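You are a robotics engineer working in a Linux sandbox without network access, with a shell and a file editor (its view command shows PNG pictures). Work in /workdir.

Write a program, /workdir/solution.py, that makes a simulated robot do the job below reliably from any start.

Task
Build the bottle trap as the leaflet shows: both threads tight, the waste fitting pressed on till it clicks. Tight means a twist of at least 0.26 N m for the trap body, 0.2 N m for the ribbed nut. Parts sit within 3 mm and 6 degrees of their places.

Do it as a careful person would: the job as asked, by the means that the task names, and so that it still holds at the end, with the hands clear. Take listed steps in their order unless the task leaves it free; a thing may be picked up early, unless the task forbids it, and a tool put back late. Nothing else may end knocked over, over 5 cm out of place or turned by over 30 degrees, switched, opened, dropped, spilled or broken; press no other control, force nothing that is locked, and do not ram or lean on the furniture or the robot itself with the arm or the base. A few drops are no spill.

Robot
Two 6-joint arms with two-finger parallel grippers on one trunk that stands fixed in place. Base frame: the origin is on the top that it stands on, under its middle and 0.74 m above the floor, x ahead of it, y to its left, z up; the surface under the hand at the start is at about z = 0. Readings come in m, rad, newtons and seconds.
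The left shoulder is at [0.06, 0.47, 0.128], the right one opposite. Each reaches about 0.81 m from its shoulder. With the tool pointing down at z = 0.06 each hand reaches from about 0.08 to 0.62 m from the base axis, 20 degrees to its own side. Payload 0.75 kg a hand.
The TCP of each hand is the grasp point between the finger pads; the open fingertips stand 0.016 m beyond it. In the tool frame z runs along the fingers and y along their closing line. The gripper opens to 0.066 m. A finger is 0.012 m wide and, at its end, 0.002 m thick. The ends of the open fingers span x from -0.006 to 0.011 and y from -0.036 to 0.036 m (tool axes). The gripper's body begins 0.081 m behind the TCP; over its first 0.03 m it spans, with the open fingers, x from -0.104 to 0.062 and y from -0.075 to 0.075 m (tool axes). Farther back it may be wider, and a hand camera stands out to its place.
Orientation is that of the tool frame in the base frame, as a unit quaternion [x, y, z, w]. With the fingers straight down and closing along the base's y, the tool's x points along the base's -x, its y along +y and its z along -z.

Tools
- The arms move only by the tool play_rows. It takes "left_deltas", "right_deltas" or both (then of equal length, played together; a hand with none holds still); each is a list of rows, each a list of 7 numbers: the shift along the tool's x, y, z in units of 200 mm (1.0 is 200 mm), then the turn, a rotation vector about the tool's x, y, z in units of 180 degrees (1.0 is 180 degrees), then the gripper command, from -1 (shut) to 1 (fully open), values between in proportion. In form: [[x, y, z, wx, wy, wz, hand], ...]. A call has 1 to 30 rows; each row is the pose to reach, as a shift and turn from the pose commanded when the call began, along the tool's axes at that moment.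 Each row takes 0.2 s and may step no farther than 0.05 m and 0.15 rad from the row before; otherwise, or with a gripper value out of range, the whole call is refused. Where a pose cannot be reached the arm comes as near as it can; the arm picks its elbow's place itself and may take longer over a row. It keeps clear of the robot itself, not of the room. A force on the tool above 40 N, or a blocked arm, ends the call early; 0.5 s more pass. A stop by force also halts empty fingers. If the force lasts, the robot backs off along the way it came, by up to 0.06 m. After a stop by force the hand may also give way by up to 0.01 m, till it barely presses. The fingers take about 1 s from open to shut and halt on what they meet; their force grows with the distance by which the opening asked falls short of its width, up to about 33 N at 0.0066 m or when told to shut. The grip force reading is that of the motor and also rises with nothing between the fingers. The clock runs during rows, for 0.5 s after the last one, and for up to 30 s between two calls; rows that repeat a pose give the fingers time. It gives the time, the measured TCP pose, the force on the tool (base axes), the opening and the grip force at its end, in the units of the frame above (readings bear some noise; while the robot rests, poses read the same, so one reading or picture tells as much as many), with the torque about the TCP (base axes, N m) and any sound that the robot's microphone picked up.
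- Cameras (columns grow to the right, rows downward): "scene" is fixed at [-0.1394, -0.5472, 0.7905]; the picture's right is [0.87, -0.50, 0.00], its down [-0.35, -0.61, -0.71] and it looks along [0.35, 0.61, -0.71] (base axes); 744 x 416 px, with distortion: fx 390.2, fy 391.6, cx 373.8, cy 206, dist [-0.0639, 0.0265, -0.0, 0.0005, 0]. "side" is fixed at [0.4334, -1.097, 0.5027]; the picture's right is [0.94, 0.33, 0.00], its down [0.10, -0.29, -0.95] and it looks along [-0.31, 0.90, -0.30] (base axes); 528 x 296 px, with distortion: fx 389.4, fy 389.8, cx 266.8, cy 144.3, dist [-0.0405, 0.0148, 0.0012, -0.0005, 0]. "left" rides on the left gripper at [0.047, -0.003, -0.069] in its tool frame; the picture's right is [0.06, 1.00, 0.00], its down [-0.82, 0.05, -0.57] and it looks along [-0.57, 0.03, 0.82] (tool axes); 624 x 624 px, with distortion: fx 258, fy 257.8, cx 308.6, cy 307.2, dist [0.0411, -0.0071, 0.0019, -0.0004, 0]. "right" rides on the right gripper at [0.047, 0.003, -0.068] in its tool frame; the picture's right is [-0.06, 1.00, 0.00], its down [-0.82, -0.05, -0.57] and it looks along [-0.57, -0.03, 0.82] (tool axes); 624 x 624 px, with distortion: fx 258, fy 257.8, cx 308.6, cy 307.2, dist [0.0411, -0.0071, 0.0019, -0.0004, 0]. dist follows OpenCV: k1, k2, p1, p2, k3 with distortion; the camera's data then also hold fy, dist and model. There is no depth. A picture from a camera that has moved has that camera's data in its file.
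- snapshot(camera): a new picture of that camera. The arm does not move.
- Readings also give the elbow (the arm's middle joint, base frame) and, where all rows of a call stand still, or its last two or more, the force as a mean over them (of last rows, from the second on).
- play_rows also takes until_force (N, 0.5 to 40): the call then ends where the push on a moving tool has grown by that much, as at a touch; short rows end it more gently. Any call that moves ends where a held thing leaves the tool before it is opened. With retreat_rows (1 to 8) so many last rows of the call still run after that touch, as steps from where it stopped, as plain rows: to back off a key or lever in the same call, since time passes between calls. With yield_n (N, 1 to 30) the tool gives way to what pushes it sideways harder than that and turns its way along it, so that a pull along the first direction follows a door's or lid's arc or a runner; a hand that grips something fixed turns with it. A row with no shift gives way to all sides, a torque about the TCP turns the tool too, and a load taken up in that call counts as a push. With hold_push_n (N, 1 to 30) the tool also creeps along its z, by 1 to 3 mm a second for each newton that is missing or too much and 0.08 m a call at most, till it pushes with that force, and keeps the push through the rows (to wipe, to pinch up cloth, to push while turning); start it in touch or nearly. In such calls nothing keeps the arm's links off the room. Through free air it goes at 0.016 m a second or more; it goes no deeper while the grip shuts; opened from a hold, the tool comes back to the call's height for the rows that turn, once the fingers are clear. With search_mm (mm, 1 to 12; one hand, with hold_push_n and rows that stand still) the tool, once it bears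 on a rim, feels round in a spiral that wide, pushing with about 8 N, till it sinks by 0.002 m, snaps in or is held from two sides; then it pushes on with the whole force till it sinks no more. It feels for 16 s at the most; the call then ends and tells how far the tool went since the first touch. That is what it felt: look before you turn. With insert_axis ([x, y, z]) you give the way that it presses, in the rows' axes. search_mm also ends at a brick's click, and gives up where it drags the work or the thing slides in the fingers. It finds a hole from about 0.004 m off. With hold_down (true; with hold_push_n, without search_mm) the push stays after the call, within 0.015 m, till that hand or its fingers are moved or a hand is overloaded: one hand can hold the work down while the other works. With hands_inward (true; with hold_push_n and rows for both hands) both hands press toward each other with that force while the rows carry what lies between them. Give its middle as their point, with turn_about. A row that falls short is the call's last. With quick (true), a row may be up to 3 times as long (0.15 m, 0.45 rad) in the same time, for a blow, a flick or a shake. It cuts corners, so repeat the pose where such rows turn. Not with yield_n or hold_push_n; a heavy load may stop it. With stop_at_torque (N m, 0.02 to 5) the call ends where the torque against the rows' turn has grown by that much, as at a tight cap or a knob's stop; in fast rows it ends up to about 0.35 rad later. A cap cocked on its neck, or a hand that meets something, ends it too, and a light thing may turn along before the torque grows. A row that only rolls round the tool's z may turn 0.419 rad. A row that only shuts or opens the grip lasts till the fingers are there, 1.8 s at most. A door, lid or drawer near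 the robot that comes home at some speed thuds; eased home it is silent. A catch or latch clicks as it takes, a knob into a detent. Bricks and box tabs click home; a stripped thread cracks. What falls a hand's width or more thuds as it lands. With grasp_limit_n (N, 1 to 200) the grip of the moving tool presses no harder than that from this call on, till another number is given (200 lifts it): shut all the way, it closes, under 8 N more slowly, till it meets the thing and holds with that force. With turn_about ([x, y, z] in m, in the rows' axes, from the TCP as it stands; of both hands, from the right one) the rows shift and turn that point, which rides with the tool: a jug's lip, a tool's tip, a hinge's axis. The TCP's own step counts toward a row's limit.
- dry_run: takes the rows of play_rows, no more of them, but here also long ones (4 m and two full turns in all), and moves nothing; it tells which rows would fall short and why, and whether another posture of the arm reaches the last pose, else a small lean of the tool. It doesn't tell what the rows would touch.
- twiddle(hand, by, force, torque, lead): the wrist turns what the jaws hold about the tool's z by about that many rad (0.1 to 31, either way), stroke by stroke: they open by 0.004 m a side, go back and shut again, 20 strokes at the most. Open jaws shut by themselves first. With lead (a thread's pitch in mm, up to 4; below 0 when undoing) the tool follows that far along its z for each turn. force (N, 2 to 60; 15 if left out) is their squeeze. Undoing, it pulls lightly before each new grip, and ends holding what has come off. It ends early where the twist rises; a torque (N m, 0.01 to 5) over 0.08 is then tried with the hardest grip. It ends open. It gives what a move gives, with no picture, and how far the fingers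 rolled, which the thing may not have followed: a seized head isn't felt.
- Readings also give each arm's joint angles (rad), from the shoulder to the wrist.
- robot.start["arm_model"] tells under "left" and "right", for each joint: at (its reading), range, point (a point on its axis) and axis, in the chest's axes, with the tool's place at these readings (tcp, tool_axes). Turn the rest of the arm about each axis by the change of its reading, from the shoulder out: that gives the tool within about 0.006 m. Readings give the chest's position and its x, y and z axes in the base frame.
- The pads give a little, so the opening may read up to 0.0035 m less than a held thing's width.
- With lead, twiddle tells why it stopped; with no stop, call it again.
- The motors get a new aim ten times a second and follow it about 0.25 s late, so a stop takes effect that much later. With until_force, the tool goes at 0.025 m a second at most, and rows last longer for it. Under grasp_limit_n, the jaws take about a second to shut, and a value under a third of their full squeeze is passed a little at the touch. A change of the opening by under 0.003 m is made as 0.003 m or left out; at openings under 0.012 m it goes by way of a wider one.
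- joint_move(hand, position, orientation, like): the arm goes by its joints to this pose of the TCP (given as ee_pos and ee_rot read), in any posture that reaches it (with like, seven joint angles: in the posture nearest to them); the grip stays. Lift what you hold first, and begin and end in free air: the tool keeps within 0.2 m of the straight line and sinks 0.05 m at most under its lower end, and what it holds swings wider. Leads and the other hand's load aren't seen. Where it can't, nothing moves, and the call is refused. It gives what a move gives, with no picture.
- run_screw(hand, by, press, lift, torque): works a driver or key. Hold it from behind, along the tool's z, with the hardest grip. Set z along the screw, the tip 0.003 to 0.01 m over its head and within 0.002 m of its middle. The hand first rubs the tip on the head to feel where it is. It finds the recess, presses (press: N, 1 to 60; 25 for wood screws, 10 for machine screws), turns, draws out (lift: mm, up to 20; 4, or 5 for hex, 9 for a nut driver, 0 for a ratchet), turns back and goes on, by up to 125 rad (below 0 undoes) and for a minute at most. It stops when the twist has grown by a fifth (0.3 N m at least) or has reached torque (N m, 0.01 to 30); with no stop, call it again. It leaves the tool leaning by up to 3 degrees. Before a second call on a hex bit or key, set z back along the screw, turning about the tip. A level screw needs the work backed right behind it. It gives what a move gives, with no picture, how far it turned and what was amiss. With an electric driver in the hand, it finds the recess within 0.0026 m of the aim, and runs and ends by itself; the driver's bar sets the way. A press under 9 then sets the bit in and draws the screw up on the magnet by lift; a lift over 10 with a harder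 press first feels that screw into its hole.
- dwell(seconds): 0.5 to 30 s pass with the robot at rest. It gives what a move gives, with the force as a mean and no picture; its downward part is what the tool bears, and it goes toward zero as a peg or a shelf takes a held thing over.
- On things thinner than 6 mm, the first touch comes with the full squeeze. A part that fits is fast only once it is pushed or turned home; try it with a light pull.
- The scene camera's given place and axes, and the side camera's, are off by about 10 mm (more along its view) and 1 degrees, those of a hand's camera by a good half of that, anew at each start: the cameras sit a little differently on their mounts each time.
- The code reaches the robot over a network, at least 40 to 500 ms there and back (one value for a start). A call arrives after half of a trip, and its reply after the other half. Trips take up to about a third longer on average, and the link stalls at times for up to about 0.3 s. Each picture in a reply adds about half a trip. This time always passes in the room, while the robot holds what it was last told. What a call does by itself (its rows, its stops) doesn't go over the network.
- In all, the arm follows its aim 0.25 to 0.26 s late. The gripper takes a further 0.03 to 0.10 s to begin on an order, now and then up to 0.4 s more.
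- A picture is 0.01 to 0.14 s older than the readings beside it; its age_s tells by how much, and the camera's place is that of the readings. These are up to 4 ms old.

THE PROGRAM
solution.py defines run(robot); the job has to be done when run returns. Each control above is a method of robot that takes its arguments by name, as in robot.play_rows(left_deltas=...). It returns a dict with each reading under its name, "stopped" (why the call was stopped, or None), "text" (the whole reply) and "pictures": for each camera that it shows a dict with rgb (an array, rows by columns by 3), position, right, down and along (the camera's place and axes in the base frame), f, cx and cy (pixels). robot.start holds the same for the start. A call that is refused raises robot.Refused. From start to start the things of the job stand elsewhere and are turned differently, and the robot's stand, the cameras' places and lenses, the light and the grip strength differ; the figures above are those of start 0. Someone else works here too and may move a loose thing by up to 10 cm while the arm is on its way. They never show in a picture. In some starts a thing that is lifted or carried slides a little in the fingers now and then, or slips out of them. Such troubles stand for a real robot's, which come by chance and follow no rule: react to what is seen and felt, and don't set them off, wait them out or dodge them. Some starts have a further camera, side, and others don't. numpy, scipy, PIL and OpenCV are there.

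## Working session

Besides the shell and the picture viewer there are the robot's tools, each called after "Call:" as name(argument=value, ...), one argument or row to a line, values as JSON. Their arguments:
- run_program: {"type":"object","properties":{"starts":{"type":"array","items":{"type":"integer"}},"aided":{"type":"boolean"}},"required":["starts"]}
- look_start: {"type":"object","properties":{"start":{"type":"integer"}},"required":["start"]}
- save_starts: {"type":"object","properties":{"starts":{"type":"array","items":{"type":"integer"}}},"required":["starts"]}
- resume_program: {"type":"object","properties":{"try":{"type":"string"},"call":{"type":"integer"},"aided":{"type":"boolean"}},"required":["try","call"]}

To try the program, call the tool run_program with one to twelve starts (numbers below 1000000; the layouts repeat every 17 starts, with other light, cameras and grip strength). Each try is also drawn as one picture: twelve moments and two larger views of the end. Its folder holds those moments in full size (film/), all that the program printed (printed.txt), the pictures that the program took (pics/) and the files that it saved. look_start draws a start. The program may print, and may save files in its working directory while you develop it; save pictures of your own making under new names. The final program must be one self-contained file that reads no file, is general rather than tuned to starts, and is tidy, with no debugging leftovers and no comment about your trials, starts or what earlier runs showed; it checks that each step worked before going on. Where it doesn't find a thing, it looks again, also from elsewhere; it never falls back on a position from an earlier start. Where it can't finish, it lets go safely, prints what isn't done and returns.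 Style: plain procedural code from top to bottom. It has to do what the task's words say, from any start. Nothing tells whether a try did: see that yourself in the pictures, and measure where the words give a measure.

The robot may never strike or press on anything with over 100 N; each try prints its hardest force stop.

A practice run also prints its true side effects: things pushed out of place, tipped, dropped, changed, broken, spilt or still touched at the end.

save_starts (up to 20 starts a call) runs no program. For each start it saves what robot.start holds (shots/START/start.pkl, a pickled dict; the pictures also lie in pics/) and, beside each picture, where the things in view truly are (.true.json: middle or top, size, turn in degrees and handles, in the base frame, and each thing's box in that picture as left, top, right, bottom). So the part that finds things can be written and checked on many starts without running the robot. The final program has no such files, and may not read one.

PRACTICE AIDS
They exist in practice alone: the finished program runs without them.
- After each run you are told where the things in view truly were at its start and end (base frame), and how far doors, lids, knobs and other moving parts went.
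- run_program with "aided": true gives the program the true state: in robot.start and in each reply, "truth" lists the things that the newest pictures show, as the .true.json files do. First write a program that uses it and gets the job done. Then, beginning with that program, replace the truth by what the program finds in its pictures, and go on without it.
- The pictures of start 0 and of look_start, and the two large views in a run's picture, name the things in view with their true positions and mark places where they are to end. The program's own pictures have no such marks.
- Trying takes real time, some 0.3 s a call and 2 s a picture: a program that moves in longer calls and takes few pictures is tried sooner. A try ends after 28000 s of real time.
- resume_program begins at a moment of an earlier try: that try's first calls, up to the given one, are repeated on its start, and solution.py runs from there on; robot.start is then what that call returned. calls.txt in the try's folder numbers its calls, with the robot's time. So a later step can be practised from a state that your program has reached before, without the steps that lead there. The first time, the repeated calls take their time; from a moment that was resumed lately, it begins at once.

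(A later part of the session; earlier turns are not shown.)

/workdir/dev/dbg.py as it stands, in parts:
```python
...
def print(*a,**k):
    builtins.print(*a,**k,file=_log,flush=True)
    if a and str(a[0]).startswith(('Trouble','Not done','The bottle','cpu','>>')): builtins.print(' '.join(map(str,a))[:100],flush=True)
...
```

```bash
cd /workdir; grep -h TRIAL runs/052*/log.txt | wc -l; grep -h TRIAL runs/052*/log.txt | awk '{print $3,$4,$5}' | sort | uniq -c; for d in runs/052*; do echo $d; grep TRIAL $d/log.txt | cut -c1-260; done | head -120
```

```text
136
     23 hook_x 1.2 FAIL
      4 hook_x 1.2 ok
     19 hook_y 0 FAIL
      6 hook_y 0 ok
     24 hook_y 1.2 FAIL
      6 hook_y 1.2 ok
     21 straight 0 FAIL
      5 straight 0 ok
     21 straight 0.7 FAIL
      7 straight 0.7 ok
runs/052_start85
TRIAL 0 straight 0 FAIL z 0.173 tilt 12 second [-0.   0.5  0.1] 0.59 err [ 0. -0.] d [0. 0.] w 0.0356 trace [[0.2, -0.3, -3.8], [0.4, 0.3, 1.3], [0.7, -0.2, 10.8]]
TRIAL 1 hook_y 1.2 FAIL z 0.175 tilt 5 second [ 0.1 -0.3  0. ] 0.57 err [ 1.1 -0.5] d [-0.   1.3] w 0.0344 trace [[1.3, 0.9, -3.4], [1.3, 1.8, 1.3], [1.1, -1.9, 0.6], [1.5, -1.7, 4.3], [0.7, -0.4, 2.8], [1.0, 0.5, 12.0]]
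TRIAL 2 hook_x 1.2 FAIL z 0.173 tilt 14 second [-0.1  0.1  0. ] 0.66 err [0.9 0.8] d [1.3 0. ] w 0.0364 trace [[2.1, 0.8, -2.2], [2.5, 1.6, 2.0], [0.9, 1.2, 1.6], [1.0, 1.5, 4.2], [1.0, 1.5, 4.0], [2.7, 2.1, 10.4]]
TRIAL 3 straight 0.7 FAIL z 0.172 tilt 25 second [-0.2 -0.2  0.1] 0.66 err [-0.7 -0.1] d [0. 0.] w 0.036 trace [[-0.6, -0.5, -4.0], [-0.3, 1.3, 1.8], [0.3, 2.2, 12.3]]
TRIAL 4 straight 0 FAIL z 0.166 tilt 9 second [-0.6 -0.1  0.2] 0.62 err [0. 0.] d [0. 0.] w 0.0376 trace [[0.0, -0.2, -3.5], [0.3, -0.2, 1.0], [0.8, 1.7, 12.4]]
TRIAL 5 hook_y 1.2 FAIL z 0.174 tilt 12 second [-0.1  0.2  0.1] 0.66 err [ 1.1 -0.5] d [0.  1.3] w 0.038 trace [[1.3, 0.7, -2.6], [1.5, 0.7, 2.4], [1.1, -2.2, 2.5], [2.0, -1.5, 4.3], [1.4, -1.2, 4.1], [1.6, -0.9, 10.4]]
TRIAL 6 hook_x 1.2 ok z 0.167 tilt 6 second [-0.3 -0.4 -0.1] 0.6 err [-1.   0.7] d [ 1.3 -0. ] w 0.0372 trace [[0.2, 0.2, -2.9], [0.4, 0.7, 2.2], [-1.8, 0.5, 1.4], [-1.3, 0.0, 5.6], [-1.4, 0.4, 5.2], [-1.1, 0.8, 11.8]]
TRIAL 7 straight 0.7 ok z 0.165 tilt 6 second [-0.3  0.3 -0.1] 0.68 err [-0.7 -0.2] d [0. 0.] w 0.0372 trace [[0.0, -0.6, -3.7], [-0.4, 0.6, 3.0], [-0.7, 0.7, 10.5]]
TRIAL 8 straight 0 ok z 0.165 tilt 7 second [-0.7 -0.1 -0.1] 0.69 err [0. 0.] d [0. 0.] w 0.0372 trace [[0.3, -0.5, -3.9], [-0.4, -0.4, 1.3], [-1.1, -0.1, 10.2]]
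TRIAL 9 hook_y 1.2 ok z 0.165 tilt 7 second [-0.2 -0.2 -0.1] 0.7 err [-0.9 -0.7] d [-0.  -1.3] w 0.0372 trace [[-0.5, -2.2, -3.8], [-0.9, -1.1, 1.5], [-1.2, 0.6, 1.2], [-1.2, 0.5, 4.6], [-1.3, 0.4, 4.5], [-1.7, 0.8, 10.8]]
TRIAL 10 hook_x 1.2 ok z 0.166 tilt 5 second [-0.9 -0.1 -0.1] 0.69 err [-0.1  1.2] d [1.3 0. ] w 0.0376 trace [[1.4, 0.7, -3.8], [0.4, 0.3, 3.9], [-2.0, 0.8, 3.7], [-1.9, -0.2, 4.4], [-0.1, 1.0, 3.3], [-0.7, 1.4, 10.1]]
TRIAL 11 straight 0.7 ok z 0.164 tilt 7 second [-0.5 -0.2 -0. ] 0.69 err [-0.4 -0.6] d [0. 0.] w 0.0376 trace [[0.1, -0.8, -4.0], [-0.4, -1.2, 2.7], [-1.1, -0.7, 11.5]]
TRIAL 12 hook_y 0 FAIL z 0.168 tilt 10 second [-1.1  0.2 -0.1] 0.59 err [0. 0.] d [0.  1.3] w 0.0376 trace [[0.6, 0.8, -3.7], [-1.5, -0.2, 4.6], [-0.4, -2.0, 4.8], [-0.4, -2.0, 4.8], [-1.2, -0.2, 4.7], [-2.5, 0.9, 10.4]]
TRIAL 13 hook_y 0 ok z 0.167 tilt 8 second [-0.5  0.   0. ] 0.62 err [0. 0.] d [0.  1.3] w 0.0376 trace [[0.0, 1.1, -2.8], [-0.4, 1.7, 2.7], [0.1, -1.6, 2.4], [0.4, -1.7, 5.1], [-0.0, 0.4, 6.0], [0.1, -0.1, 11.0]]
runs/052_start86
TRIAL 1 hook_y 1.2 FAIL z 0.168 tilt 15 second [-0.1  0.4  0.1] 0.64 err [-1.1  0.5] d [-0.  -1.3] w 0.0385 trace [[-0.9, -1.3, -3.5], [-1.0, -1.4, 2.3], [-1.1, 0.7, 1.9], [-1.2, 0.9, 5.2], [-1.2, 0.1, 4.7], [-1.1, 0.4, 11.9]]
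TRIAL 2 hook_x 1.2 FAIL z 0.175 tilt 33 second [-0.3 -0.   0.1] 0.67 err [-1.1  0.3] d [1.3 0. ] w 0.0374 trace [[0.1, 0.1, -3.8], [-0.2, -0.1, 1.2], [-1.4, 1.1, 1.0], [-1.6, 1.7, 6.6], [-1.4, 0.9, 6.6], [-1.9, 0.9, 10.6]]
TRIAL 3 straight 0.7 FAIL z 0.171 tilt 27 second [-0.6  0.1  0.1] 0.66 err [-0.1  0.7] d [0. 0.] w 0.036 trace [[0.1, 0.3, -3.4], [0.4, 1.3, 1.6], [0.4, 1.4, 10.9]]
TRIAL 4 straight 0 FAIL z 0.169 tilt 9 second [-0.5 -0.4  0.1] 0.66 err [ 0. -0.] d [0. 0.] w 0.0378 trace [[0.1, -0.1, -3.6], [-0.2, 0.2, 2.6], [-0.4, 1.4, 10.1]]
TRIAL 5 hook_y 1.2 FAIL z 0.17 tilt 17 second [-0.5 -0.1  0.1] 0.67 err [0.2 1.2] d [-0.   1.3] w 0.0374 trace [[0.2, 2.5, -2.8], [-0.0, 3.4, 0.8], [0.1, -0.1, 0.7], [-0.2, 0.5, 5.1], [-0.1, 1.1, 5.0], [-0.5, 1.2, 10.5]]
TRIAL 6 hook_x 1.2 FAIL z 0.17 tilt 22 second [-0.6 -0.3  0.1] 0.67 err [ 1.1 -0.4] d [-1.3  0. ] w 0.0374 trace [[-0.2, -0.5, -3.7], [-0.5, 0.9, 1.0], [2.2, -0.1, 0.8], [2.0, 0.5, 4.6], [2.0, 0.3, 5.4], [1.6, 0.3, 10.0]]
TRIAL 7 straight 0.7 FAIL z 0.176 tilt 38 second [-0.4  0.1  0.1] 0.69 err [-0.7  0.2] d [0. 0.] w 0.0353 trace [[-0.4, -0.1, -3.1], [-0.5, 1.6, 3.2], [-0.6, 2.0, 10.7]]
TRIAL 8 straight 0 FAIL z 0.167 tilt 14 second [-0.5  0.   0.1] 0.66 err [0. 0.] d [0. 0.] w 0.0374 trace [[0.4, -0.5, -3.2], [0.1, 0.2, 1.6], [-0.3, 1.9, 14.6]]
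TRIAL 9 hook_y 1.2 FAIL z 0.171 tilt 17 second [-0.6  0.1  0. ] 0.65 err [1.  0.7] d [-0.   1.3] w 0.0364 trace [[0.8, 1.4, -3.7], [0.9, 2.8, -0.0], [1.1, 0.3, -0.1], [1.1, 0.9, 4.0], [1.1, 0.4, 4.0], [1.2, 1.2, 11.2]]
TRIAL 10 hook_x 1.2 ok z 0.166 tilt 8 second [-0.3  0.   0.1] 0.68 err [ 0.3 -1.2] d [ 1.3 -0. ] w 0.0374 trace [[1.4, -1.4, -2.6], [0.9, -0.6, 1.9], [-0.6, -0.6, 2.1], [-0.5, 0.2, 4.8], [-0.3, 0.0, 4.9], [-0.3, 0.7, 10.7]]
TRIAL 11 straight 0.7 ok z 0.165 tilt 2 second [-0.4 -0.   0.1] 0.7 err [0.3 0.6] d [0. 0.] w 0.0374 trace [[-0.1, 0.5, -3.8], [-0.5, 0.3, 3.1], [-0.7, 1.3, 10.5]]
TRIAL 12 hook_y 0 FAIL z 0.166 tilt 9 second [-0.3 -0.1  0. ] 0.64 err [0. 0.] d [ 0.  -1.3] w 0.0374 trace [[0.2, -1.3, -3.4], [-0.5, -0.5, 1.9], [-0.1, 0.4, 1.5], [-1.1, 1.3, 6.4], [-1.0, 1.1, 6.6], [-1.9, 1.6, 10.5]]
TRIAL 13 hook_y 0 FAIL z 0.172 tilt 19 second [-0.8 -0.   0.1] 0.68 err [-0.  0.] d [-0.  -1.3] w 0.0356 trace [[0.0, -1.2, -3.3], [-0.3, -0.5, 2.1], [0.2, 0.9, 2.0], [0.1, 0.9, 4.9], [0.1, 0.0, 4.8], [-0.0, 0.0, 11.9]]
TRIAL 14 hook_y 0 ok z 0.166 tilt 2 second [-0.6  0.   0.1] 0.67 err [-0. -0.] d [ 0.  -1.3] w 0.0374 trace [[0.1, -1.5, -3.4], [-0.1, -0.8, 4.3], [-0.3, -0.4, 3.9], [-0.4, -0.6, 4.6], [-0.1, 0.7, 4.4], [-0.4, 1.8, 10.0]]
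runs/052_start87
TRIAL 0 straight 0 FAIL z 0.173 tilt 12 second [-0.1  0.2  0.1] 0.71 err [ 0. -0.] d [0. 0.] w 0.0347 trace [[0.2, -0.2, -3.6], [0.3, 0.1, 1.0], [0.2, 1.3, 11.0]]
TRIAL 1 hook_y 1.2 FAIL z 0.172 tilt 11 second [-0.1  0.   0. ] 0.7 err [0.2 1.2] d [-0.   1.3] w 0.0375 trace [[0.2, 2.0, -3.1], [0.6, 2.3, 0.7], [0.3, -0.6, 0.3], [0.8, 0.7, 4.2], [-0.2, 1.2, 3.9], [-0.0, 1.8, 10.6]]
TRIAL 2 hook_x 1.2 FAIL z 0.173 tilt 8 second [-0.5 -0.3  0.1] 0.69 err [-0.7 -1. ] d [-1.3  0. ] w 0.0375 trace [[-1.9, -1.3, -3.4], [-1.8, -0.2, 1.3], [0.6, -1.4, 0.1], [0.8, -0.4, 4.8], [-0.2, -1.1, 3.7], [0.1, -0.3, 10.2]]
TRIAL 3 straight 0.7 FAIL z 0.171 tilt 18 second [-0.3 -0.1  0.1] 0.7 err [0.2 0.7] d [0. 0.] w 0.0363 trace [[0.4, 0.3, -3.4], [-0.6, 0.5, 1.6], [-0.6, 1.9, 11.2]]
TRIAL 4 straight 0 FAIL z 0.172 tilt 17 second [-0.2 -0.1 -0.1] 0.67 err [0. 0.] d [0. 0.] w 0.0373 trace [[-0.2, -0.4, -2.1], [-0.1, -0.1, 1.5], [-0.7, 1.0, 10.9]]
TRIAL 5 hook_y 1.2 FAIL z 0.167 tilt 12 second [-0.3 -0.3  0.1] 0.67 err [1.1 0.4] d [0.  1.3] w 0.0375 trace [[0.6, 1.1, -2.5], [1.0, 1.5, 2.8], [1.5, -0.1, 2.7], [1.1, 0.7, 4.8], [1.2, 0.7, 4.7], [1.9, 1.3, 12.3]]
TRIAL 6 hook_x 1.2 FAIL z 0.171 tilt 16 second [-0.4  0.  -0. ] 0.69 err [ 0.6 -1.1] d [ 1.3 -0. ] w 0.0386 trace [[1.7, -1.8, -4.1], [2.4, -0.3, 2.2], [-0.4, -0.6, 0.8], [-0.1, 0.2, 4.5], [0.5, -1.2, 3.0], [1.0, -0.0, 10.7]]
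TRIAL 7 straight 0.7 FAIL z 0.175 tilt 4 second [-0.   0.1 -0. ] 0.69 err [-0.2  0.7] d [0. 0.] w 0.0352 trace [[-0.1, 0.5, -2.4], [0.3, 2.5, 0.4], [-0.2, 3.4, 0.8]]
TRIAL 8 straight 0 FAIL z 0.175 tilt 7 second [-0.1  0.2  0.1] 0.73 err [-0.  0.] d [0. 0.] w 0.0345 trace [[-0.2, -0.5, -2.0], [-0.9, -0.1, 1.4], [-1.4, 1.3, 10.1]]
TRIAL 9 hook_y 1.2 FAIL z 0.173 tilt 17 second [-0.3 -0.1 -0.1] 0.71 err [-1.2  0.1] d [-0.  -1.3] w 0.035 trace [[-1.2, -1.6, -3.5], [-1.3, -0.9, 1.2], [-1.2, 0.8, 0.8], [-0.8, 1.5, 4.6], [-1.0, 0.9, 4.4], [-1.2, 0.8, 10.1]]
TRIAL 10 hook_x 1.2 FAIL z 0.173 tilt 15 second [-0.4 -0.2  0. ] 0.65 err [-1.2  0.1] d [ 1.3 -0. ] w 0.0359 trace [[0.3, -0.0, -3.0], [-0.1, 1.1, 2.1], [-2.2, 0.5, 0.7], [-1.8, 1.5, 5.1], [-1.3, 0.1, 3.5], [-0.8, 1.7, 14.6]]
TRIAL 11 straight 0.7 FAIL z 0.173 tilt 12 second [-0.  0. -0.] 0.71 err [ 0.2 -0.7] d [0. 0.] w 0.0366 trace [[0.0, -1.1, -3.5], [0.3, 0.2, 3.4], [-0.9, 2.0, 14.4]]
TRIAL 12 hook_y 0 FAIL z 0.171 tilt 20 second [-0.  -0.1 -0. ] 0.69 err [-0. -0.] d [-0.   1.3] w 0.0361 trace [[0.1, 0.3, -3.4], [-0.6, 0.3, 2.0], [-0.2, -1.5, 1.4], [-0.2, -0.9, 4.1], [-0.2, 0.0, 2.6], [-1.1, 1.9, 11.8]]
TRIAL 13 hook_y 0 FAIL z 0.174 tilt 16 second [-0.4 -0.3  0.1] 0.69 err [-0. -0.] d [ 0.  -1.3] w 0.0352 trace [[0.0, -1.6, -2.7], [-0.1, -0.4, 1.1], [-0.2, 1.7, -1.5], [-0.8, 3.7, 2.1], [-0.0, -0.1, 1.4], [-0.3, 3.3, 11.9]]
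TRIAL 15 hook_y 0 ok z 0.165 tilt 6 second [-0.4 -0.2  0.1] 0.71 err [-0.  0.] d [-0.  -1.3] w 0.0377 trace [[-0.1, -1.4, -2.7], [0.4, -2.0, 2.5], [-0.2, 1.1, 2.4], [0.7, 0.8, 4.0], [0.1, 0.7, 4.0], [0.4, 1.9, 11.7]]
runs/052_start88
TRIAL 1 hook_y 1.2 FAIL z 0.17 tilt 25 second [-0.2 -0.1  0.2] 0.74 err [1.1 0.4] d [-0.  -1.3] w 0.0375 trace [[1.4, -1.2, -3.0], [1.4, -0.7, 3.3], [1.4, 1.5, 0.2], [1.5, 1.1, 4.2], [1.5, 0.5, 3.6], [1.2, 0.4, 10.5]]
TRIAL 2 hook_x 1.2 FAIL z 0.176 tilt 4 second [ 0.  -0.   0.1] 0.7 err [0.6 1. ] d [ 1.3 -0. ] w 0.0341 trace [[1.7, 0.4, -3.5], [1.6, 0.4, 1.7], [-0.4, 0.8, 1.2], [0.0, 0.7, 2.1], [1.0, 1.1, 0.2], [0.9, 2.0, 2.3]]
TRIAL 3 straight 0.7 FAIL z 0.171 tilt 16 second [-0.3  0.1  0. ] 0.66 err [ 0.2 -0.7] d [0. 0.] w 0.0375 trace [[0.4, -1.4, -2.9], [0.6, -1.2, 1.4], [0.4, -1.1, 8.2]]
TRIAL 4 straight 0 FAIL z 0.171 tilt 15 second [-0.5 -0.1  0.1] 0.71 err [-0. -0.] d [0. 0.] w 0.0375 trace [[0.5, -0.9, -3.0], [0.8, -0.6, 3.4], [1.3, -0.9, 10.5]]
TRIAL 5 hook_y 1.2 FAIL z 0.173 tilt 14 second [-0.8 -0.1  0. ] 0.73 err [-0.4  1.1] d [-0.   1.3] w 0.0375 trace [[0.4, 2.6, -2.6], [2.2, 3.9, 1.6], [-0.9, -0.1, -1.6], [-0.8, 1.0, 6.5], [-0.7, 1.1, 6.5], [-0.6, -0.2, 10.6]]
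TRIAL 6 hook_x 1.2 FAIL z 0.17 tilt 16 second [-0.5 -0.1  0. ] 0.68 err [-1.2 -0. ] d [ 1.3 -0. ] w 0.0384 trace [[0.3, -0.6, -2.7], [0.4, 3.7, 1.4], [-2.7, -0.8, 0.2], [-2.8, 0.8, 5.9], [-1.4, -0.3, 5.4], [-1.1, -0.1, 11.8]]
TRIAL 7 straight 0.7 ok z 0.167 tilt 8 second [-0.6 -0.3  0.1] 0.68 err [-0.3  0.6] d [0. 0.] w 0.0372 trace [[-0.2, 0.2, -3.3], [-0.3, -0.4, 3.9], [-0.2, -0.1, 11.5]]
TRIAL 8 straight 0 FAIL z 0.174 tilt 16 second [-0.2 -0.   0.1] 0.72 err [-0.  0.] d [0. 0.] w 0.0372 trace [[-0.4, -0.2, -0.8], [-0.0, 0.3, 2.1], [-0.4, 0.8, 11.9]]
TRIAL 9 hook_y 1.2 FAIL z 0.171 tilt 27 second [-0.6 -0.1  0.1] 0.73 err [-1.  -0.7] d [-0.   1.3] w 0.0357 trace [[-0.4, 0.6, -4.2], [0.3, 2.0, 2.7], [-1.2, -1.6, 0.1], [-0.4, -1.1, 6.1], [-0.3, 0.2, 3.9], [-0.0, 3.1, 12.2]]
TRIAL 10 hook_x 1.2 FAIL z 0.173 tilt 11 second [-0.6  0.1  0. ] 0.72 err [1.1 0.4] d [1.3 0. ] w 0.0347 trace [[2.4, 0.1, -3.0], [3.0, 1.2, 3.5], [0.4, 0.5, 3.6], [0.4, 0.7, 4.1], [1.7, 0.1, 3.8], [1.7, 0.6, 12.1]]
TRIAL 11 straight 0.7 FAIL z 0.173 tilt 10 second [-0.4 -0.3  0.1] 0.7 err [0.4 0.5] d [0. 0.] w 0.036 trace [[0.5, 0.2, -1.3], [0.6, 1.0, 1.6], [0.3, 2.2, 13.1]]
TRIAL 12 hook_y 0 FAIL z 0.171 tilt 20 second [-0.5 -0.2  0.1] 0.68 err [-0. -0.] d [-0.   1.3] w 0.0357 trace [[0.2, 1.1, -3.6], [0.2, 1.4, 1.1], [-0.1, -0.2, 1.7], [-0.2, 0.4, 6.9], [0.1, -0.2, 5.4], [-0.1, 1.4, 12.2]]
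TRIAL 13 hook_y 0 FAIL z 0.165 tilt 10 second [-0.3 -0.4  0. ] 0.68 err [-0. -0.] d [-0.   1.3] w 0.0375 trace [[0.6, 1.0, -2.7], [0.7, 2.1, 3.1], [-0.8, -1.8, 1.4], [-0.9, -1.1, 6.4], [0.4, -0.6, 5.5], [0.2, 0.8, 13.0]]
runs/052_start89
TRIAL 0 straight 0 FAIL z 0.177 tilt 12 second [-0.1 -0.2  0.2] 0.67 err [0. 0.] d [0. 0.] w 0.0324 trace [[-0.1, -0.1, -3.0], [0.0, 0.3, 1.2], [1.1, 2.0, 14.0]]
TRIAL 1 hook_y 1.2 FAIL z 0.175 tilt 3 second [-0.4  0.3  0. ] 0.61 err [-0.4  1.1] d [-0.   1.3] w 0.0335 trace [[-0.1, 1.9, -3.6], [0.6, 1.4, 1.2], [0.2, -0.2, 0.7], [-0.1, 0.4, 1.5], [-1.1, 0.9, 1.3], [-0.9, 1.2, 1.6]]
TRIAL 2 hook_x 1.2 FAIL z 0.173 tilt 9 second [-0.4  0.2  0.1] 0.67 err [-0.4 -1.1] d [-1.3  0. ] w 0.0343 trace [[-1.8, -1.7, -3.5], [-1.0, -1.2, 2.1], [0.8, -0.5, 1.7], [0.8, 0.2, 5.6], [-0.2, -0.3, 6.2], [-0.4, 0.7, 11.9]]
TRIAL 3 straight 0.7 FAIL z 0.174 tilt 20 second [-0.3 -0.2  0.1] 0.62 err [ 0.6 -0.3] d [0. 0.] w 0.0374 trace [[1.1, -0.3, -3.0], [2.2, 1.3, 1.7], [2.5, 1.8, 13.0]]
TRIAL 4 straight 0 FAIL z 0.173 tilt 12 second [-0.4  0.1  0.1] 0.6 err [-0. -0.] d [0. 0.] w 0.0343 trace [[-0.5, -0.3, -4.0], [1.2, 0.5, 1.3], [2.5, 1.4, 10.7]]
TRIAL 5 hook_y 1.2 FAIL z 0.172 tilt 12 second [-0.5 -0.1  0.1] 0.6 err [-0.1 -1.2] d [ 0.  -1.3] w 0.0374 trace [[0.4, -3.0, -3.3], [1.6, -1.7, 1.4], [0.6, -0.1, 1.3], [1.5, 1.3, 6.6], [-0.1, -0.9, 5.9], [1.2, 0.8, 10.3]]
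TRIAL 6 hook_x 1.2 FAIL z 0.174 tilt 13 second [-0.4  0.1  0.1] 0.62 err [1.  0.6] d [-1.3 -0. ] w 0.034 trace [[0.4, 0.5, -4.1], [1.4, 1.3, 1.0], [2.1, 0.7, 0.7], [2.3, 1.5, 1.2], [1.0, 1.0, 1.2], [1.8, 2.8, 10.1]]
TRIAL 7 straight 0.7 FAIL z 0.172 tilt 18 second [-0.4  0.7 -0. ] 0.58 err [ 0.3 -0.6] d [0. 0.] w 0.0374 trace [[0.6, -0.9, -3.4], [1.5, 0.1, 1.4], [0.8, 1.3, 10.6]]
TRIAL 8 straight 0 FAIL z 0.174 tilt 9 second [-0.2  0.2  0.1] 0.63 err [-0. -0.] d [0. 0.] w 0.0359 trace [[0.5, -0.4, -3.3], [0.6, 0.0, 1.2], [0.2, 0.3, 12.9]]
TRIAL 9 hook_y 1.2 FAIL z 0.172 tilt 16 second [-0.5  0.2  0. ] 0.63 err [0.7 0.9] d [0.  1.3] w 0.0363 trace [[1.1, 2.5, -3.4], [1.2, 4.0, 0.1], [1.0, -0.2, -0.3], [2.0, 2.2, 7.2], [0.4, 1.0, 6.9], [0.8, 1.6, 11.2]]
TRIAL 10 hook_x 1.2 FAIL z 0.171 tilt 21 second [-0.2 -0.1  0.1] 0.63 err [-0.9  0.8] d [-1.3  0. ] w 0.0357 trace [[-1.6, 0.6, -3.6], [-0.8, 1.1, 2.7], [-0.3, 1.0, 2.5], [-0.3, 1.1, 5.1], [-1.0, 1.0, 4.8], [0.5, 2.2, 10.9]]
TRIAL 11 straight 0.7 FAIL z 0.176 tilt 1 second [-0.2  0.4  0.1] 0.6 err [0.7 0.2] d [0. 0.] w 0.0344 trace [[1.2, -0.1, -3.1], [2.1, 0.9, -0.0], [2.3, 3.0, 0.8]]
TRIAL 12 hook_y 0 FAIL z 0.173 tilt 31 second [-0.3  0.1  0.1] 0.65 err [ 0. -0.] d [ 0.  -1.3] w 0.0375 trace [[0.3, -1.5, -2.8], [1.0, -0.9, 1.4], [0.2, 1.2, 0.1], [0.6, 2.2, 5.1], [0.3, 1.4, 4.8], [1.4, 1.7, 10.2]]
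TRIAL 13 hook_y 0 FAIL z 0.172 tilt 3 second [0.2 0.  0. ] 0.62 err [-0. -0.] d [0.  1.3] w 0.0374 trace [[0.1, 1.3, -3.2], [1.5, 4.0, 0.5], [0.3, -0.0, 0.0], [1.3, 1.2, 4.4], [0.3, 0.0, 3.7], [0.9, 1.1, 11.3]]
TRIAL 14 hook_y 0 FAIL z 0.172 tilt 14 second [-0.5  0.3  0. ] 0.62 err [ 0. -0.] d [ 0.  -1.3] w 0.0366 trace [[0.2, -1.6, -3.1], [0.9, -0.5, 1.3], [0.0, 0.6, 1.0], [-0.2, 1.4, 1.6], [0.3, -0.1, 1.6], [0.0, 1.4, 12.2]]
TRIAL 15 hook_y 0 ok z 0.166 tilt 2 second [-0.   0.2  0. ] 0.64 err [0. 0.] d [-0.  -1.3] w 0.0373 trace [[-0.2, -1.8, -3.5], [-0.1, -0.9, 3.2], [0.5, 1.6, 2.4], [0.6, 1.5, 5.9], [0.4, 0.3, 5.4], [0.4, 0.6, 10.3]]
runs/052_start90
TRIAL 0 straight 0 FAIL z 0.171 tilt 14 second [-0.2 -0.1  0.1] 0.69 err [-0.  0.] d [0. 0.] w 0.0381 trace [[-0.6, -0.1, -3.0], [-0.7, 0.6, 2.7], [-0.7, 1.2, 11.1]]
TRIAL 1 hook_y 1.2 FAIL z 0.173 tilt 14 second [-0.1  0.4  0. ] 0.66 err [-1.1  0.5] d [ 0.  -1.3] w 0.0344 trace [[-1.0, -0.9, -3.4], [-1.0, -1.1, 1.0], [-1.4, 2.4, 1.4], [-1.1, 4.1, 1.4], [-1.3, -0.2, 1.1], [-1.1, 1.1, 10.3]]
TRIAL 2 hook_x 1.2 FAIL z 0.17 tilt 20 second [0.1 0.2 0. ] 0.66 err [ 0.7 -0.9] d [1.3 0. ] w 0.0375 trace [[1.8, -1.2, -3.6], [2.1, -1.1, 1.5], [-0.0, -1.1, 1.5], [0.1, 0.2, 6.9], [1.3, -0.7, 6.7], [1.0, 0.0, 11.5]]
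TRIAL 3 straight 0.7 FAIL z 0.173 tilt 15 second [0.  0.2 0.1] 0.66 err [-0.2 -0.7] d [0. 0.] w 0.0338 trace [[0.2, -0.8, -3.2], [0.1, -0.0, 1.3], [-0.0, 1.7, 10.3]]
TRIAL 4 straight 0 FAIL z 0.168 tilt 16 second [-0.6 -0.   0.1] 0.72 err [-0.  0.] d [0. 0.] w 0.0375 trace [[0.3, -0.3, -3.5], [0.4, 0.1, 2.0], [-0.1, 0.4, 11.6]]
TRIAL 5 hook_y 1.2 FAIL z 0.169 tilt 16 second [-0.1 -0.2  0.1] 0.68 err [ 0.8 -0.9] d [0.  1.3] w 0.0378 trace [[0.6, 0.1, -3.5], [1.6, 2.0, 2.0], [0.8, -1.9, 1.7], [0.8, -1.6, 4.0], [0.1, -0.6, 4.1], [-0.2, 0.4, 12.1]]
TRIAL 6 hook_x 1.2 FAIL z 0.173 tilt 16 second [-0.3 -0.2  0.1] 0.72 err [-0.9  0.8] d [1.3 0. ] w 0.0353 trace [[0.6, 0.6, -2.2], [1.2, 1.6, 1.3], [-1.9, 0.8, 1.0], [-2.0, 2.4, 6.2], [-0.8, 0.7, 5.4], [-1.1, 2.3, 14.8]]
TRIAL 7 straight 0.7 FAIL z 0.176 tilt 7 second [-0.2 -0.   0.1] 0.73 err [0.6 0.3] d [0. 0.] w 0.0344 trace [[0.9, -0.3, -4.2], [1.2, 0.4, 2.5], [1.6, 3.0, 10.8]]
TRIAL 8 straight 0 FAIL z 0.175 tilt 4 second [-0.3 -0.1  0. ] 0.71 err [-0.  0.] d [0. 0.] w 0.0347 trace [[0.1, -0.4, -2.6], [-0.0, 2.3, 1.6], [-0.3, 3.5, 2.0]]
TRIAL 9 hook_y 1.2 ok z 0.163 tilt 4 second [-0.2 -0.1  0.1] 0.75 err [-0.3  1.2] d [-0.  -1.3] w 0.0381 trace [[-0.3, -0.2, -4.5], [0.2, 0.5, 3.2], [-0.4, 2.7, 2.9], [-0.2, 2.9, 4.7], [-0.1, 1.5, 1.2], [-0.1, 2.4, 12.9]]
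TRIAL 10 hook_x 1.2 FAIL z 0.171 tilt 25 second [-0.3 -0.2  0.1] 0.72 err [1.  0.7] d [-1.3 -0. ] w 0.0378 trace [[-0.1, 0.1, -4.2], [0.0, 0.4, 1.1], [2.8, 0.9, 0.5], [2.9, 1.4, 6.2], [1.8, 0.5, 5.3], [1.9, 1.1, 10.6]]
TRIAL 11 straight 0.7 FAIL z 0.172 tilt 23 second [-0. -0.  0.] 0.67 err [ 0.5 -0.4] d [0. 0.] w 0.0378 trace [[0.3, -0.6, -2.6], [0.5, -0.1, 1.0], [0.8, 2.7, 10.2]]
TRIAL 12 hook_y 0 FAIL z 0.173 tilt 23 second [-0.   0.1 -0. ] 0.69 err [0. 0.] d [-0.   1.3] w 0.0357 trace [[-0.0, 1.4, -3.4], [1.0, 6.4, 2.0], [-0.3, -0.3, 1.5], [-0.0, 2.6, 3.2], [0.2, 0.9, 1.6], [0.2, 4.2, 10.9]]
TRIAL 13 hook_y 0 FAIL z 0.172 tilt 23 second [-0.4 -0.5  0.1] 0.72 err [ 0. -0.] d [0.  1.3] w 0.0357 trace [[0.3, 0.9, -3.5], [0.2, 1.9, 2.4], [-0.2, 0.0, 2.0], [-0.6, 0.8, 4.7], [0.7, 1.6, 3.1], [0.7, 3.8, 11.6]]
TRIAL 14 hook_y 0 FAIL z 0.175 tilt 9 second [-0.4  0.3  0. ] 0.71 err [-0. -0.] d [ 0.  -1.3] w 0.0347 trace [[0.4, -1.0, -3.6], [0.6, 4.9, 1.7], [-0.0, 2.3, -1.7], [0.6, 5.1, 2.8], [0.5, 0.6, 1.8], [1.0, 1.4, 11.3]]
TRIAL 15 hook_y 0 FAIL z 0.174 tilt 11 second [-0.2  0.   0. ] 0.7 err [ 0. -0.] d [-0.  -1.3] w 0.036 trace [[0.3, -1.5, -2.6], [0.9, 1.5, 0.9], [0.9, 1.3, -1.3], [2.1, 7.5, 3.0], [0.8, 1.9, -4.9], [1.3, 6.9, 3.8]]
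TRIAL 16 hook_y 0 FAIL z 0.174 tilt 17 second [-0.4  0.3 -0. ] 0.71 err [-0.  0.] d [-0.  -1.3] w 0.0366 trace [[0.5, -1.1, -2.1], [0.8, 3.5, 1.9], [0.3, 2.7, -4.0], [1.4, 8.1, 4.0], [-0.2, 1.1, -0.7], [0.1, 5.6, 4.4]]
runs/052_start91
TRIAL 0 straight 0 FAIL z 0.171 tilt 22 second [-0.1  0.1  0.1] 0.68 err [0. 0.] d [0. 0.] w 0.0385 trace [[0.1, 0.7, -3.0], [-0.1, 0.1, 1.3], [-0.2, -0.5, 10.4]]
TRIAL 1 hook_y 1.2 FAIL z 0.173 tilt 10 second [ 0.4 -0.1  0.1] 0.67 err [-0.4  1.1] d [0.  1.3] w 0.0348 trace [[-0.7, 2.9, -3.0], [-0.6, 2.3, 1.8], [-0.4, -0.6, 1.7], [-0.6, -0.7, 6.3], [-0.2, 0.6, 6.3], [-0.2, -0.1, 10.1]]
TRIAL 2 hook_x 1.2 FAIL z 0.172 tilt 11 second [0.4 0.2 0.2] 0.7 err [-1.1 -0.5] d [-1.3 -0. ] w 0.0386 trace [[-2.5, -0.2, -3.6], [-3.2, -1.2, 1.7], [-0.2, -1.1, 1.4], [-0.6, -1.1, 5.6], [-0.9, -0.9, 5.5], [-1.9, -1.8, 10.2]]
TRIAL 3 straight 0.7 FAIL z 0.173 tilt 16 second [ 0.5 -0.4  0.2] 0.7 err [-0.1 -0.7] d [0. 0.] w 0.0369 trace [[-0.0, -0.2, -3.7], [-0.7, -1.5, 2.2], [-0.7, -2.3, 10.6]]
TRIAL 4 straight 0 FAIL z 0.172 tilt 17 second [ 0.3 -0.   0.1] 0.69 err [-0. -0.] d [0. 0.] w 0.0369 trace [[0.2, 0.5, -3.6], [-0.1, -0.4, 1.2], [-1.2, -2.3, 13.1]]
TRIAL 5 hook_y 1.2 FAIL z 0.17 tilt 17 second [ 0.2 -0.1  0. ] 0.69 err [0.4 1.1] d [-0.  -1.3] w 0.038 trace [[0.7, 0.0, -3.6], [-1.7, -1.0, 2.4], [-0.3, 2.1, 2.5], [-0.0, 0.3, 6.8], [-0.2, 0.4, 6.4], [-0.8, -0.1, 10.4]]
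TRIAL 6 hook_x 1.2 FAIL z 0.173 tilt 15 second [ 0.4 -0.3 -0. ] 0.67 err [1.2 0. ] d [ 1.3 -0. ] w 0.0363 trace [[2.6, 0.3, -2.6], [2.2, -0.7, 1.3], [0.5, -0.3, 1.3], [-0.5, -1.3, 4.8], [-0.0, -1.1, 4.6], [0.5, -3.3, 14.3]]
TRIAL 7 straight 0.7 FAIL z 0.172 tilt 9 second [-0.1 -0.2  0. ] 0.74 err [ 0.7 -0. ] d [0. 0.] w 0.037 trace [[0.6, 0.2, -2.7], [0.2, 0.2, 2.2], [-0.5, -0.1, 10.2]]
TRIAL 9 hook_y 1.2 ok z 0.169 tilt 8 second [ 0.1  0.  -0.1] 0.68 err [1.1 0.3] d [-0.  -1.3] w 0.038 trace [[1.3, -0.7, -2.7], [0.9, -1.7, 1.3], [0.9, 1.4, 0.9], [0.7, 0.9, 4.9], [1.2, 0.6, 4.6], [0.4, -0.1, 10.6]]
TRIAL 10 hook_x 1.2 FAIL z 0.17 tilt 26 second [-0.2 -0.2  0. ] 0.71 err [ 0.9 -0.8] d [-1.3  0. ] w 0.0377 trace [[-0.1, -0.6, -2.7], [-0.3, -1.4, 2.4], [2.6, -0.4, 2.4], [2.7, -0.6, 6.5], [0.6, -0.9, 6.2], [0.5, -1.3, 11.8]]
TRIAL 11 straight 0.7 ok z 0.167 tilt 6 second [ 0.3  0.1 -0.1] 0.72 err [0.1 0.7] d [0. 0.] w 0.0385 trace [[-0.0, 0.7, -2.8], [-0.3, 0.4, 1.0], [-0.5, 0.7, 11.8]]
TRIAL 12 hook_y 0 ok z 0.168 tilt 7 second [-0.4 -0.1 -0.1] 0.73 err [0. 0.] d [-0.   1.3] w 0.0385 trace [[0.3, 1.8, -4.0], [0.5, 1.4, 2.3], [0.2, -1.6, 2.7], [0.2, -1.6, 4.0], [0.1, 0.4, 4.8], [-0.2, 0.1, 11.2]]
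runs/052_start92
TRIAL 1 hook_y 1.2 FAIL z 0.169 tilt 161 second [-0.2  0.2  0. ] 0.72 err [0.8 0.9] d [0.  1.3] w 0.0362 trace [[1.1, 1.8, -2.6], [1.1, 3.6, 0.5], [0.8, -0.5, -0.3], [0.8, 0.4, 5.3], [0.9, 0.8, 4.3], [0.7, 0.6, 15.4]]
TRIAL 3 straight 0.7 FAIL z 0.17 tilt 163 second [-0.4  0.2  0. ] 0.74 err [-0.6 -0.4] d [0. 0.] w 0.0373 trace [[-0.3, -0.6, -3.1], [-0.0, -0.7, 1.8], [-0.4, 0.8, 11.8]]
TRIAL 4 straight 0 FAIL z 0.175 tilt 173 second [-0.4  0.   0.1] 0.72 err [-0.  0.] d [0. 0.] w 0.034 trace [[0.1, -0.0, -3.9], [0.1, 0.7, 1.0], [0.2, 1.5, 11.1]]
TRIAL 5 hook_y 1.2 FAIL z 0.179 tilt 160 second [-0.1  0.2  0. ] 0.69 err [-1.2  0. ] d [ 0.  -1.3] w 0.0327 trace [[-1.2, -1.8, -3.5], [-1.0, -1.3, 2.2], [-1.2, 0.8, 1.9], [-1.4, 0.9, 4.3], [-1.2, -0.5, 3.6], [-1.2, 0.5, 11.4]]
runs/052_start93
TRIAL 0 straight 0 ok z 0.163 tilt 3 second [ 0.4 -0.3  0.1] 0.71 err [-0. -0.] d [0. 0.] w 0.0382 trace [[0.1, 0.6, -3.1], [0.0, 0.0, 4.0], [-0.1, -0.9, 13.0]]
TRIAL 1 hook_y 1.2 ok z 0.165 tilt 7 second [-0.2  0.2  0.1] 0.75 err [ 0.9 -0.8] d [-0.  -1.3] w 0.0384 trace [[0.8, -2.3, -2.7], [0.7, -2.5, 2.4], [1.0, 0.3, 2.1], [0.9, 1.0, 6.2], [0.5, -1.1, 6.4], [0.6, -1.5, 12.1]]
TRIAL 2 hook_x 1.2 FAIL z 0.167 tilt 14 second [-0.5  0.  -0. ] 0.75 err [ 1.2 -0.3] d [ 1.3 -0. ] w 0.0384 trace [[2.3, 0.1, -3.8], [2.9, -0.5, 3.1], [0.3, 0.5, 2.6], [0.2, -0.7, 8.3], [0.9, -0.7, 8.0], [0.6, 0.3, 10.1]]
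TRIAL 3 straight 0.7 ok z 0.166 tilt 4 second [-0.5 -0.  -0.1] 0.75 err [-0.   0.7] d [0. 0.] w 0.0378 trace [[-0.1, 1.0, -3.0], [0.1, -0.5, 3.0], [0.3, -0.5, 10.0]]
TRIAL 4 straight 0 ok z 0.166 tilt 5 second [-0.5  0.1 -0. ] 0.77 err [-0.  0.] d [0. 0.] w 0.0378 trace [[-0.2, 0.4, -3.7], [-0.1, -0.5, 1.3], [-0.2, -0.4, 11.0]]
TRIAL 5 hook_y 1.2 FAIL z 0.17 tilt 28 second [-0.4  0.2 -0. ] 0.76 err [ 1.  -0.6] d [-0.  -1.3] w 0.0376 trace [[1.0, -1.6, -3.0], [1.0, -1.8, 1.9], [1.9, -0.5, 1.6], [1.6, -1.3, 6.4], [1.1, -0.8, 6.0], [1.3, -0.7, 10.5]]
```

```bash
cd /workdir; cat > /tmp/st.py <<'E'
import re,glob,sys
rows=[]
for f in sorted(glob.glob('/workdir/runs/052*/log.txt')):
    last=None
    for l in open(f):
        m=re.search(r'squeeze ([\d.]+)\s+held washer \[(.*?)\] tilt \[(.*?)\].* w ([\d.]+) ([\d.]+)',l)
        if m: last=(float(m[1]),float(m[4]),m[2],m[3])
        if l.startswith('TRIAL'):
            p=l.split(); tilt=int(p[8]); tilt=min(tilt,180-tilt)
            rows.append((last[1],last[0],f[-10:-8],p[2],p[3],float(p[6]),tilt,last[2],last[3]))
for r in sorted(rows): print(*r[:7], 'OK' if r[5]<0.1695 and r[6]<12 else '')
E
python3 /tmp/st.py; ls dev/old; grep -n washer dev/e[3-8].py dev/old/* | cut -c1-200 | head -40
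```

```text
0.032 0.86 95 hook_x 1.2 0.174 10 
0.0321 0.84 89 straight 0.7 0.172 18 
0.0321 0.86 89 straight 0.7 0.176 1 
0.0322 0.88 89 straight 0 0.173 12 
0.0323 0.86 89 hook_y 1.2 0.172 12 
0.0323 0.88 89 hook_y 0 0.172 14 
0.0323 0.88 91 hook_y 1.2 0.173 10 
0.0324 0.86 89 straight 0 0.174 9 
0.0324 0.86 92 hook_y 1.2 0.169 19 
0.0324 0.88 92 hook_y 1.2 0.179 20 
0.0325 0.88 90 straight 0 0.175 4 
0.0325 0.88 94 hook_y 1.2 0.172 1 
0.0326 0.88 89 hook_x 1.2 0.174 13 
0.0326 0.88 89 hook_y 1.2 0.172 16 
0.0327 0.88 89 straight 0.7 0.174 20 
0.0329 0.86 90 hook_y 0 0.174 11 
0.0329 0.88 87 hook_y 1.2 0.167 12 
0.0329 0.88 90 hook_x 1.2 0.17 20 
0.0329 0.88 93 straight 0.7 0.174 6 
0.0329 0.9 87 hook_y 1.2 0.172 11 
0.0329 0.9 90 hook_y 1.2 0.173 14 
0.0329 0.9 90 straight 0.7 0.173 15 
0.033 0.86 91 hook_y 1.2 0.169 8 OK
0.0331 0.88 89 hook_y 1.2 0.175 3 
0.0331 0.9 86 hook_y 0 0.172 19 
0.0331 0.9 86 straight 0 0.167 14 
0.0331 0.9 86 straight 0.7 0.176 38 
0.0331 0.9 94 straight 0 0.173 11 
0.0332 0.88 85 hook_y 1.2 0.175 5 
0.0332 0.88 90 hook_y 0 0.173 23 
0.0332 0.88 90 hook_y 0 0.174 17 
0.0332 0.88 90 hook_y 1.2 0.169 16 
0.0332 0.88 90 straight 0.7 0.172 23 
0.0332 0.88 92 straight 0 0.175 7 
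0.0332 0.9 88 hook_x 1.2 0.176 4 
0.0333 0.88 91 hook_x 1.2 0.173 15 
0.0333 0.88 93 hook_y 0 0.175 5 
0.0334 0.88 93 straight 0 0.172 17 
0.0335 0.88 91 hook_x 1.2 0.172 11 
0.0335 0.9 88 hook_x 1.2 0.17 16 
0.0336 0.88 85 hook_y 1.2 0.174 12 
0.0336 0.88 87 hook_y 0 0.171 20 
0.0336 0.9 87 straight 0.7 0.171 18 
0.0337 0.86 95 straight 0 0.178 19 
0.0338 0.88 91 hook_y 1.2 0.17 17 
0.0338 0.9 86 hook_y 1.2 0.171 17 
0.0338 0.9 87 hook_x 1.2 0.173 15 
0.0338 0.9 87 straight 0.7 0.175 4 
0.0338 0.9 90 hook_y 0 0.175 9 
0.0338 0.9 91 straight 0 0.172 17 
0.034 0.9 85 straight 0 0.173 12 
0.034 0.9 87 hook_y 0 0.174 16 
0.034 0.94 94 straight 0 0.166 3 OK
0.0342 0.9 89 hook_x 1.2 0.171 21 
0.0343 0.9 87 straight 0 0.173 12 
0.0343 0.92 89 hook_x 1.2 0.173 9 
0.0344 0.92 88 hook_y 0 0.171 20 
0.0344 0.92 88 straight 0 0.171 15 
0.0345 0.9 87 straight 0 0.172 17 
0.0345 0.92 87 hook_y 1.2 0.173 17 
0.0347 0.92 95 hook_y 1.2 0.172 20 
0.0348 0.92 85 hook_x 1.2 0.173 14 
0.0349 0.92 86 straight 0.7 0.171 27 
0.0349 0.92 91 straight 0.7 0.172 9 
0.035 0.92 88 straight 0.7 0.167 8 OK
0.0352 0.92 87 hook_x 1.2 0.173 8 
0.0352 0.92 95 straight 0.7 0.17 18 
0.0353 0.94 86 straight 0 0.169 9 OK
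0.0354 0.96 94 hook_x 1.2 0.167 12 
0.0355 0.92 94 straight 0.7 0.163 11 OK
0.0355 0.94 93 hook_y 0 0.172 18 
0.0356 0.94 85 hook_x 1.2 0.167 6 OK
0.0356 0.96 85 hook_y 0 0.167 8 OK
0.0356 0.96 85 straight 0 0.166 9 OK
0.0356 0.96 86 hook_x 1.2 0.166 8 OK
0.0356 0.96 86 hook_x 1.2 0.17 22 
0.0356 0.96 86 hook_y 1.2 0.17 17 
0.0356 0.96 92 straight 0.7 0.17 17 
0.0356 0.98 86 hook_y 0 0.166 2 OK
0.0357 0.94 88 straight 0.7 0.173 10 
0.0357 0.96 88 hook_y 0 0.165 10 OK
0.0357 0.96 90 hook_y 0 0.172 23 
0.036 0.94 86 hook_x 1.2 0.175 33 
0.036 0.98 85 straight 0.7 0.172 25 
0.0361 0.96 89 hook_y 0 0.172 3 
0.0363 0.96 87 hook_y 0 0.165 6 OK
0.0363 0.96 88 hook_y 1.2 0.17 25 
0.0363 0.96 89 straight 0 0.177 12 
0.0363 0.96 90 straight 0 0.171 14 
0.0363 0.96 93 hook_y 0 0.17 7 
0.0363 0.98 90 straight 0 0.168 16 
0.0365 0.94 89 hook_y 0 0.173 31 
0.0365 0.94 93 straight 0 0.163 3 OK
0.0365 0.96 91 straight 0 0.171 22 
0.0366 0.98 88 straight 0.7 0.171 16 
0.0367 1.0 89 hook_y 0 0.166 2 OK
0.0369 0.96 88 hook_x 1.2 0.173 11 
0.0369 0.96 88 hook_y 1.2 0.171 27 
0.0369 0.96 93 hook_x 1.2 0.168 12 
0.0369 0.98 88 hook_y 1.2 0.173 14 
0.037 0.96 87 hook_x 1.2 0.171 16 
0.037 0.96 91 straight 0.7 0.173 16 
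0.037 0.96 93 hook_y 1.2 0.168 8 OK
0.037 0.98 87 straight 0 0.175 7 
0.037 0.98 93 hook_y 0 0.174 8 
0.037 0.98 93 straight 0.7 0.166 4 OK
0.0371 0.96 86 hook_y 1.2 0.168 15 
0.0372 0.94 85 hook_x 1.2 0.166 5 OK
0.0372 0.96 93 straight 0.7 0.169 17 
0.0372 0.98 91 straight 0.7 0.167 6 OK
0.0372 1.0 85 hook_y 1.2 0.165 7 OK
0.0372 1.0 85 straight 0 0.165 7 OK
0.0372 1.0 85 straight 0.7 0.165 6 OK
0.0372 1.0 88 straight 0 0.174 16 
0.0373 0.96 87 straight 0.7 0.173 12 
0.0374 1.0 86 hook_y 0 0.166 9 OK
0.0374 1.0 86 straight 0.7 0.165 2 OK
0.0374 1.0 94 hook_x 1.2 0.165 7 OK
0.0374 1.0 94 hook_y 1.2 0.166 2 OK
0.0374 1.0 94 hook_y 1.2 0.172 7 
0.0375 1.0 90 hook_x 1.2 0.173 16 
0.0375 1.0 94 straight 0 0.166 6 OK
0.0375 1.0 94 straight 0.7 0.165 6 OK
0.0376 0.96 85 straight 0.7 0.164 7 OK
0.0376 1.0 85 hook_y 0 0.168 10 OK
0.0378 1.0 93 hook_y 1.2 0.17 28 
0.0378 1.0 93 straight 0 0.166 5 OK
0.038 1.0 91 hook_x 1.2 0.17 26 
0.0381 1.0 90 hook_x 1.2 0.171 25 
0.0382 0.96 93 hook_x 1.2 0.176 6 
0.0382 0.98 93 hook_y 1.2 0.165 7 OK
0.0384 1.0 90 hook_y 1.2 0.163 4 OK
0.0384 1.0 90 straight 0.7 0.176 7 
0.0384 1.0 93 hook_x 1.2 0.167 14 
0.0384 1.0 93 hook_y 0 0.162 4 OK
0.0385 1.0 91 hook_y 0 0.168 7 OK
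arm.py
cal.py
dbg.py
eye.py
find.py
job.py
parts.py
room.py
dev/old/find.py:8:HUE = {'ring': np.array([-1.0, 0.0, 1.0]), 'washer': np.array([1.0, -1.0, 0.0])}
dev/old/parts.py:13:    'washer': [(16.9, 0), (19.3, 0), (19.5, 6), (16.5, 6)],
dev/old/room.py:79:    for name in ('ring', 'washer', 'nut', 'cup', 'tube', 'fitting', 'body', 'strainer'):
```

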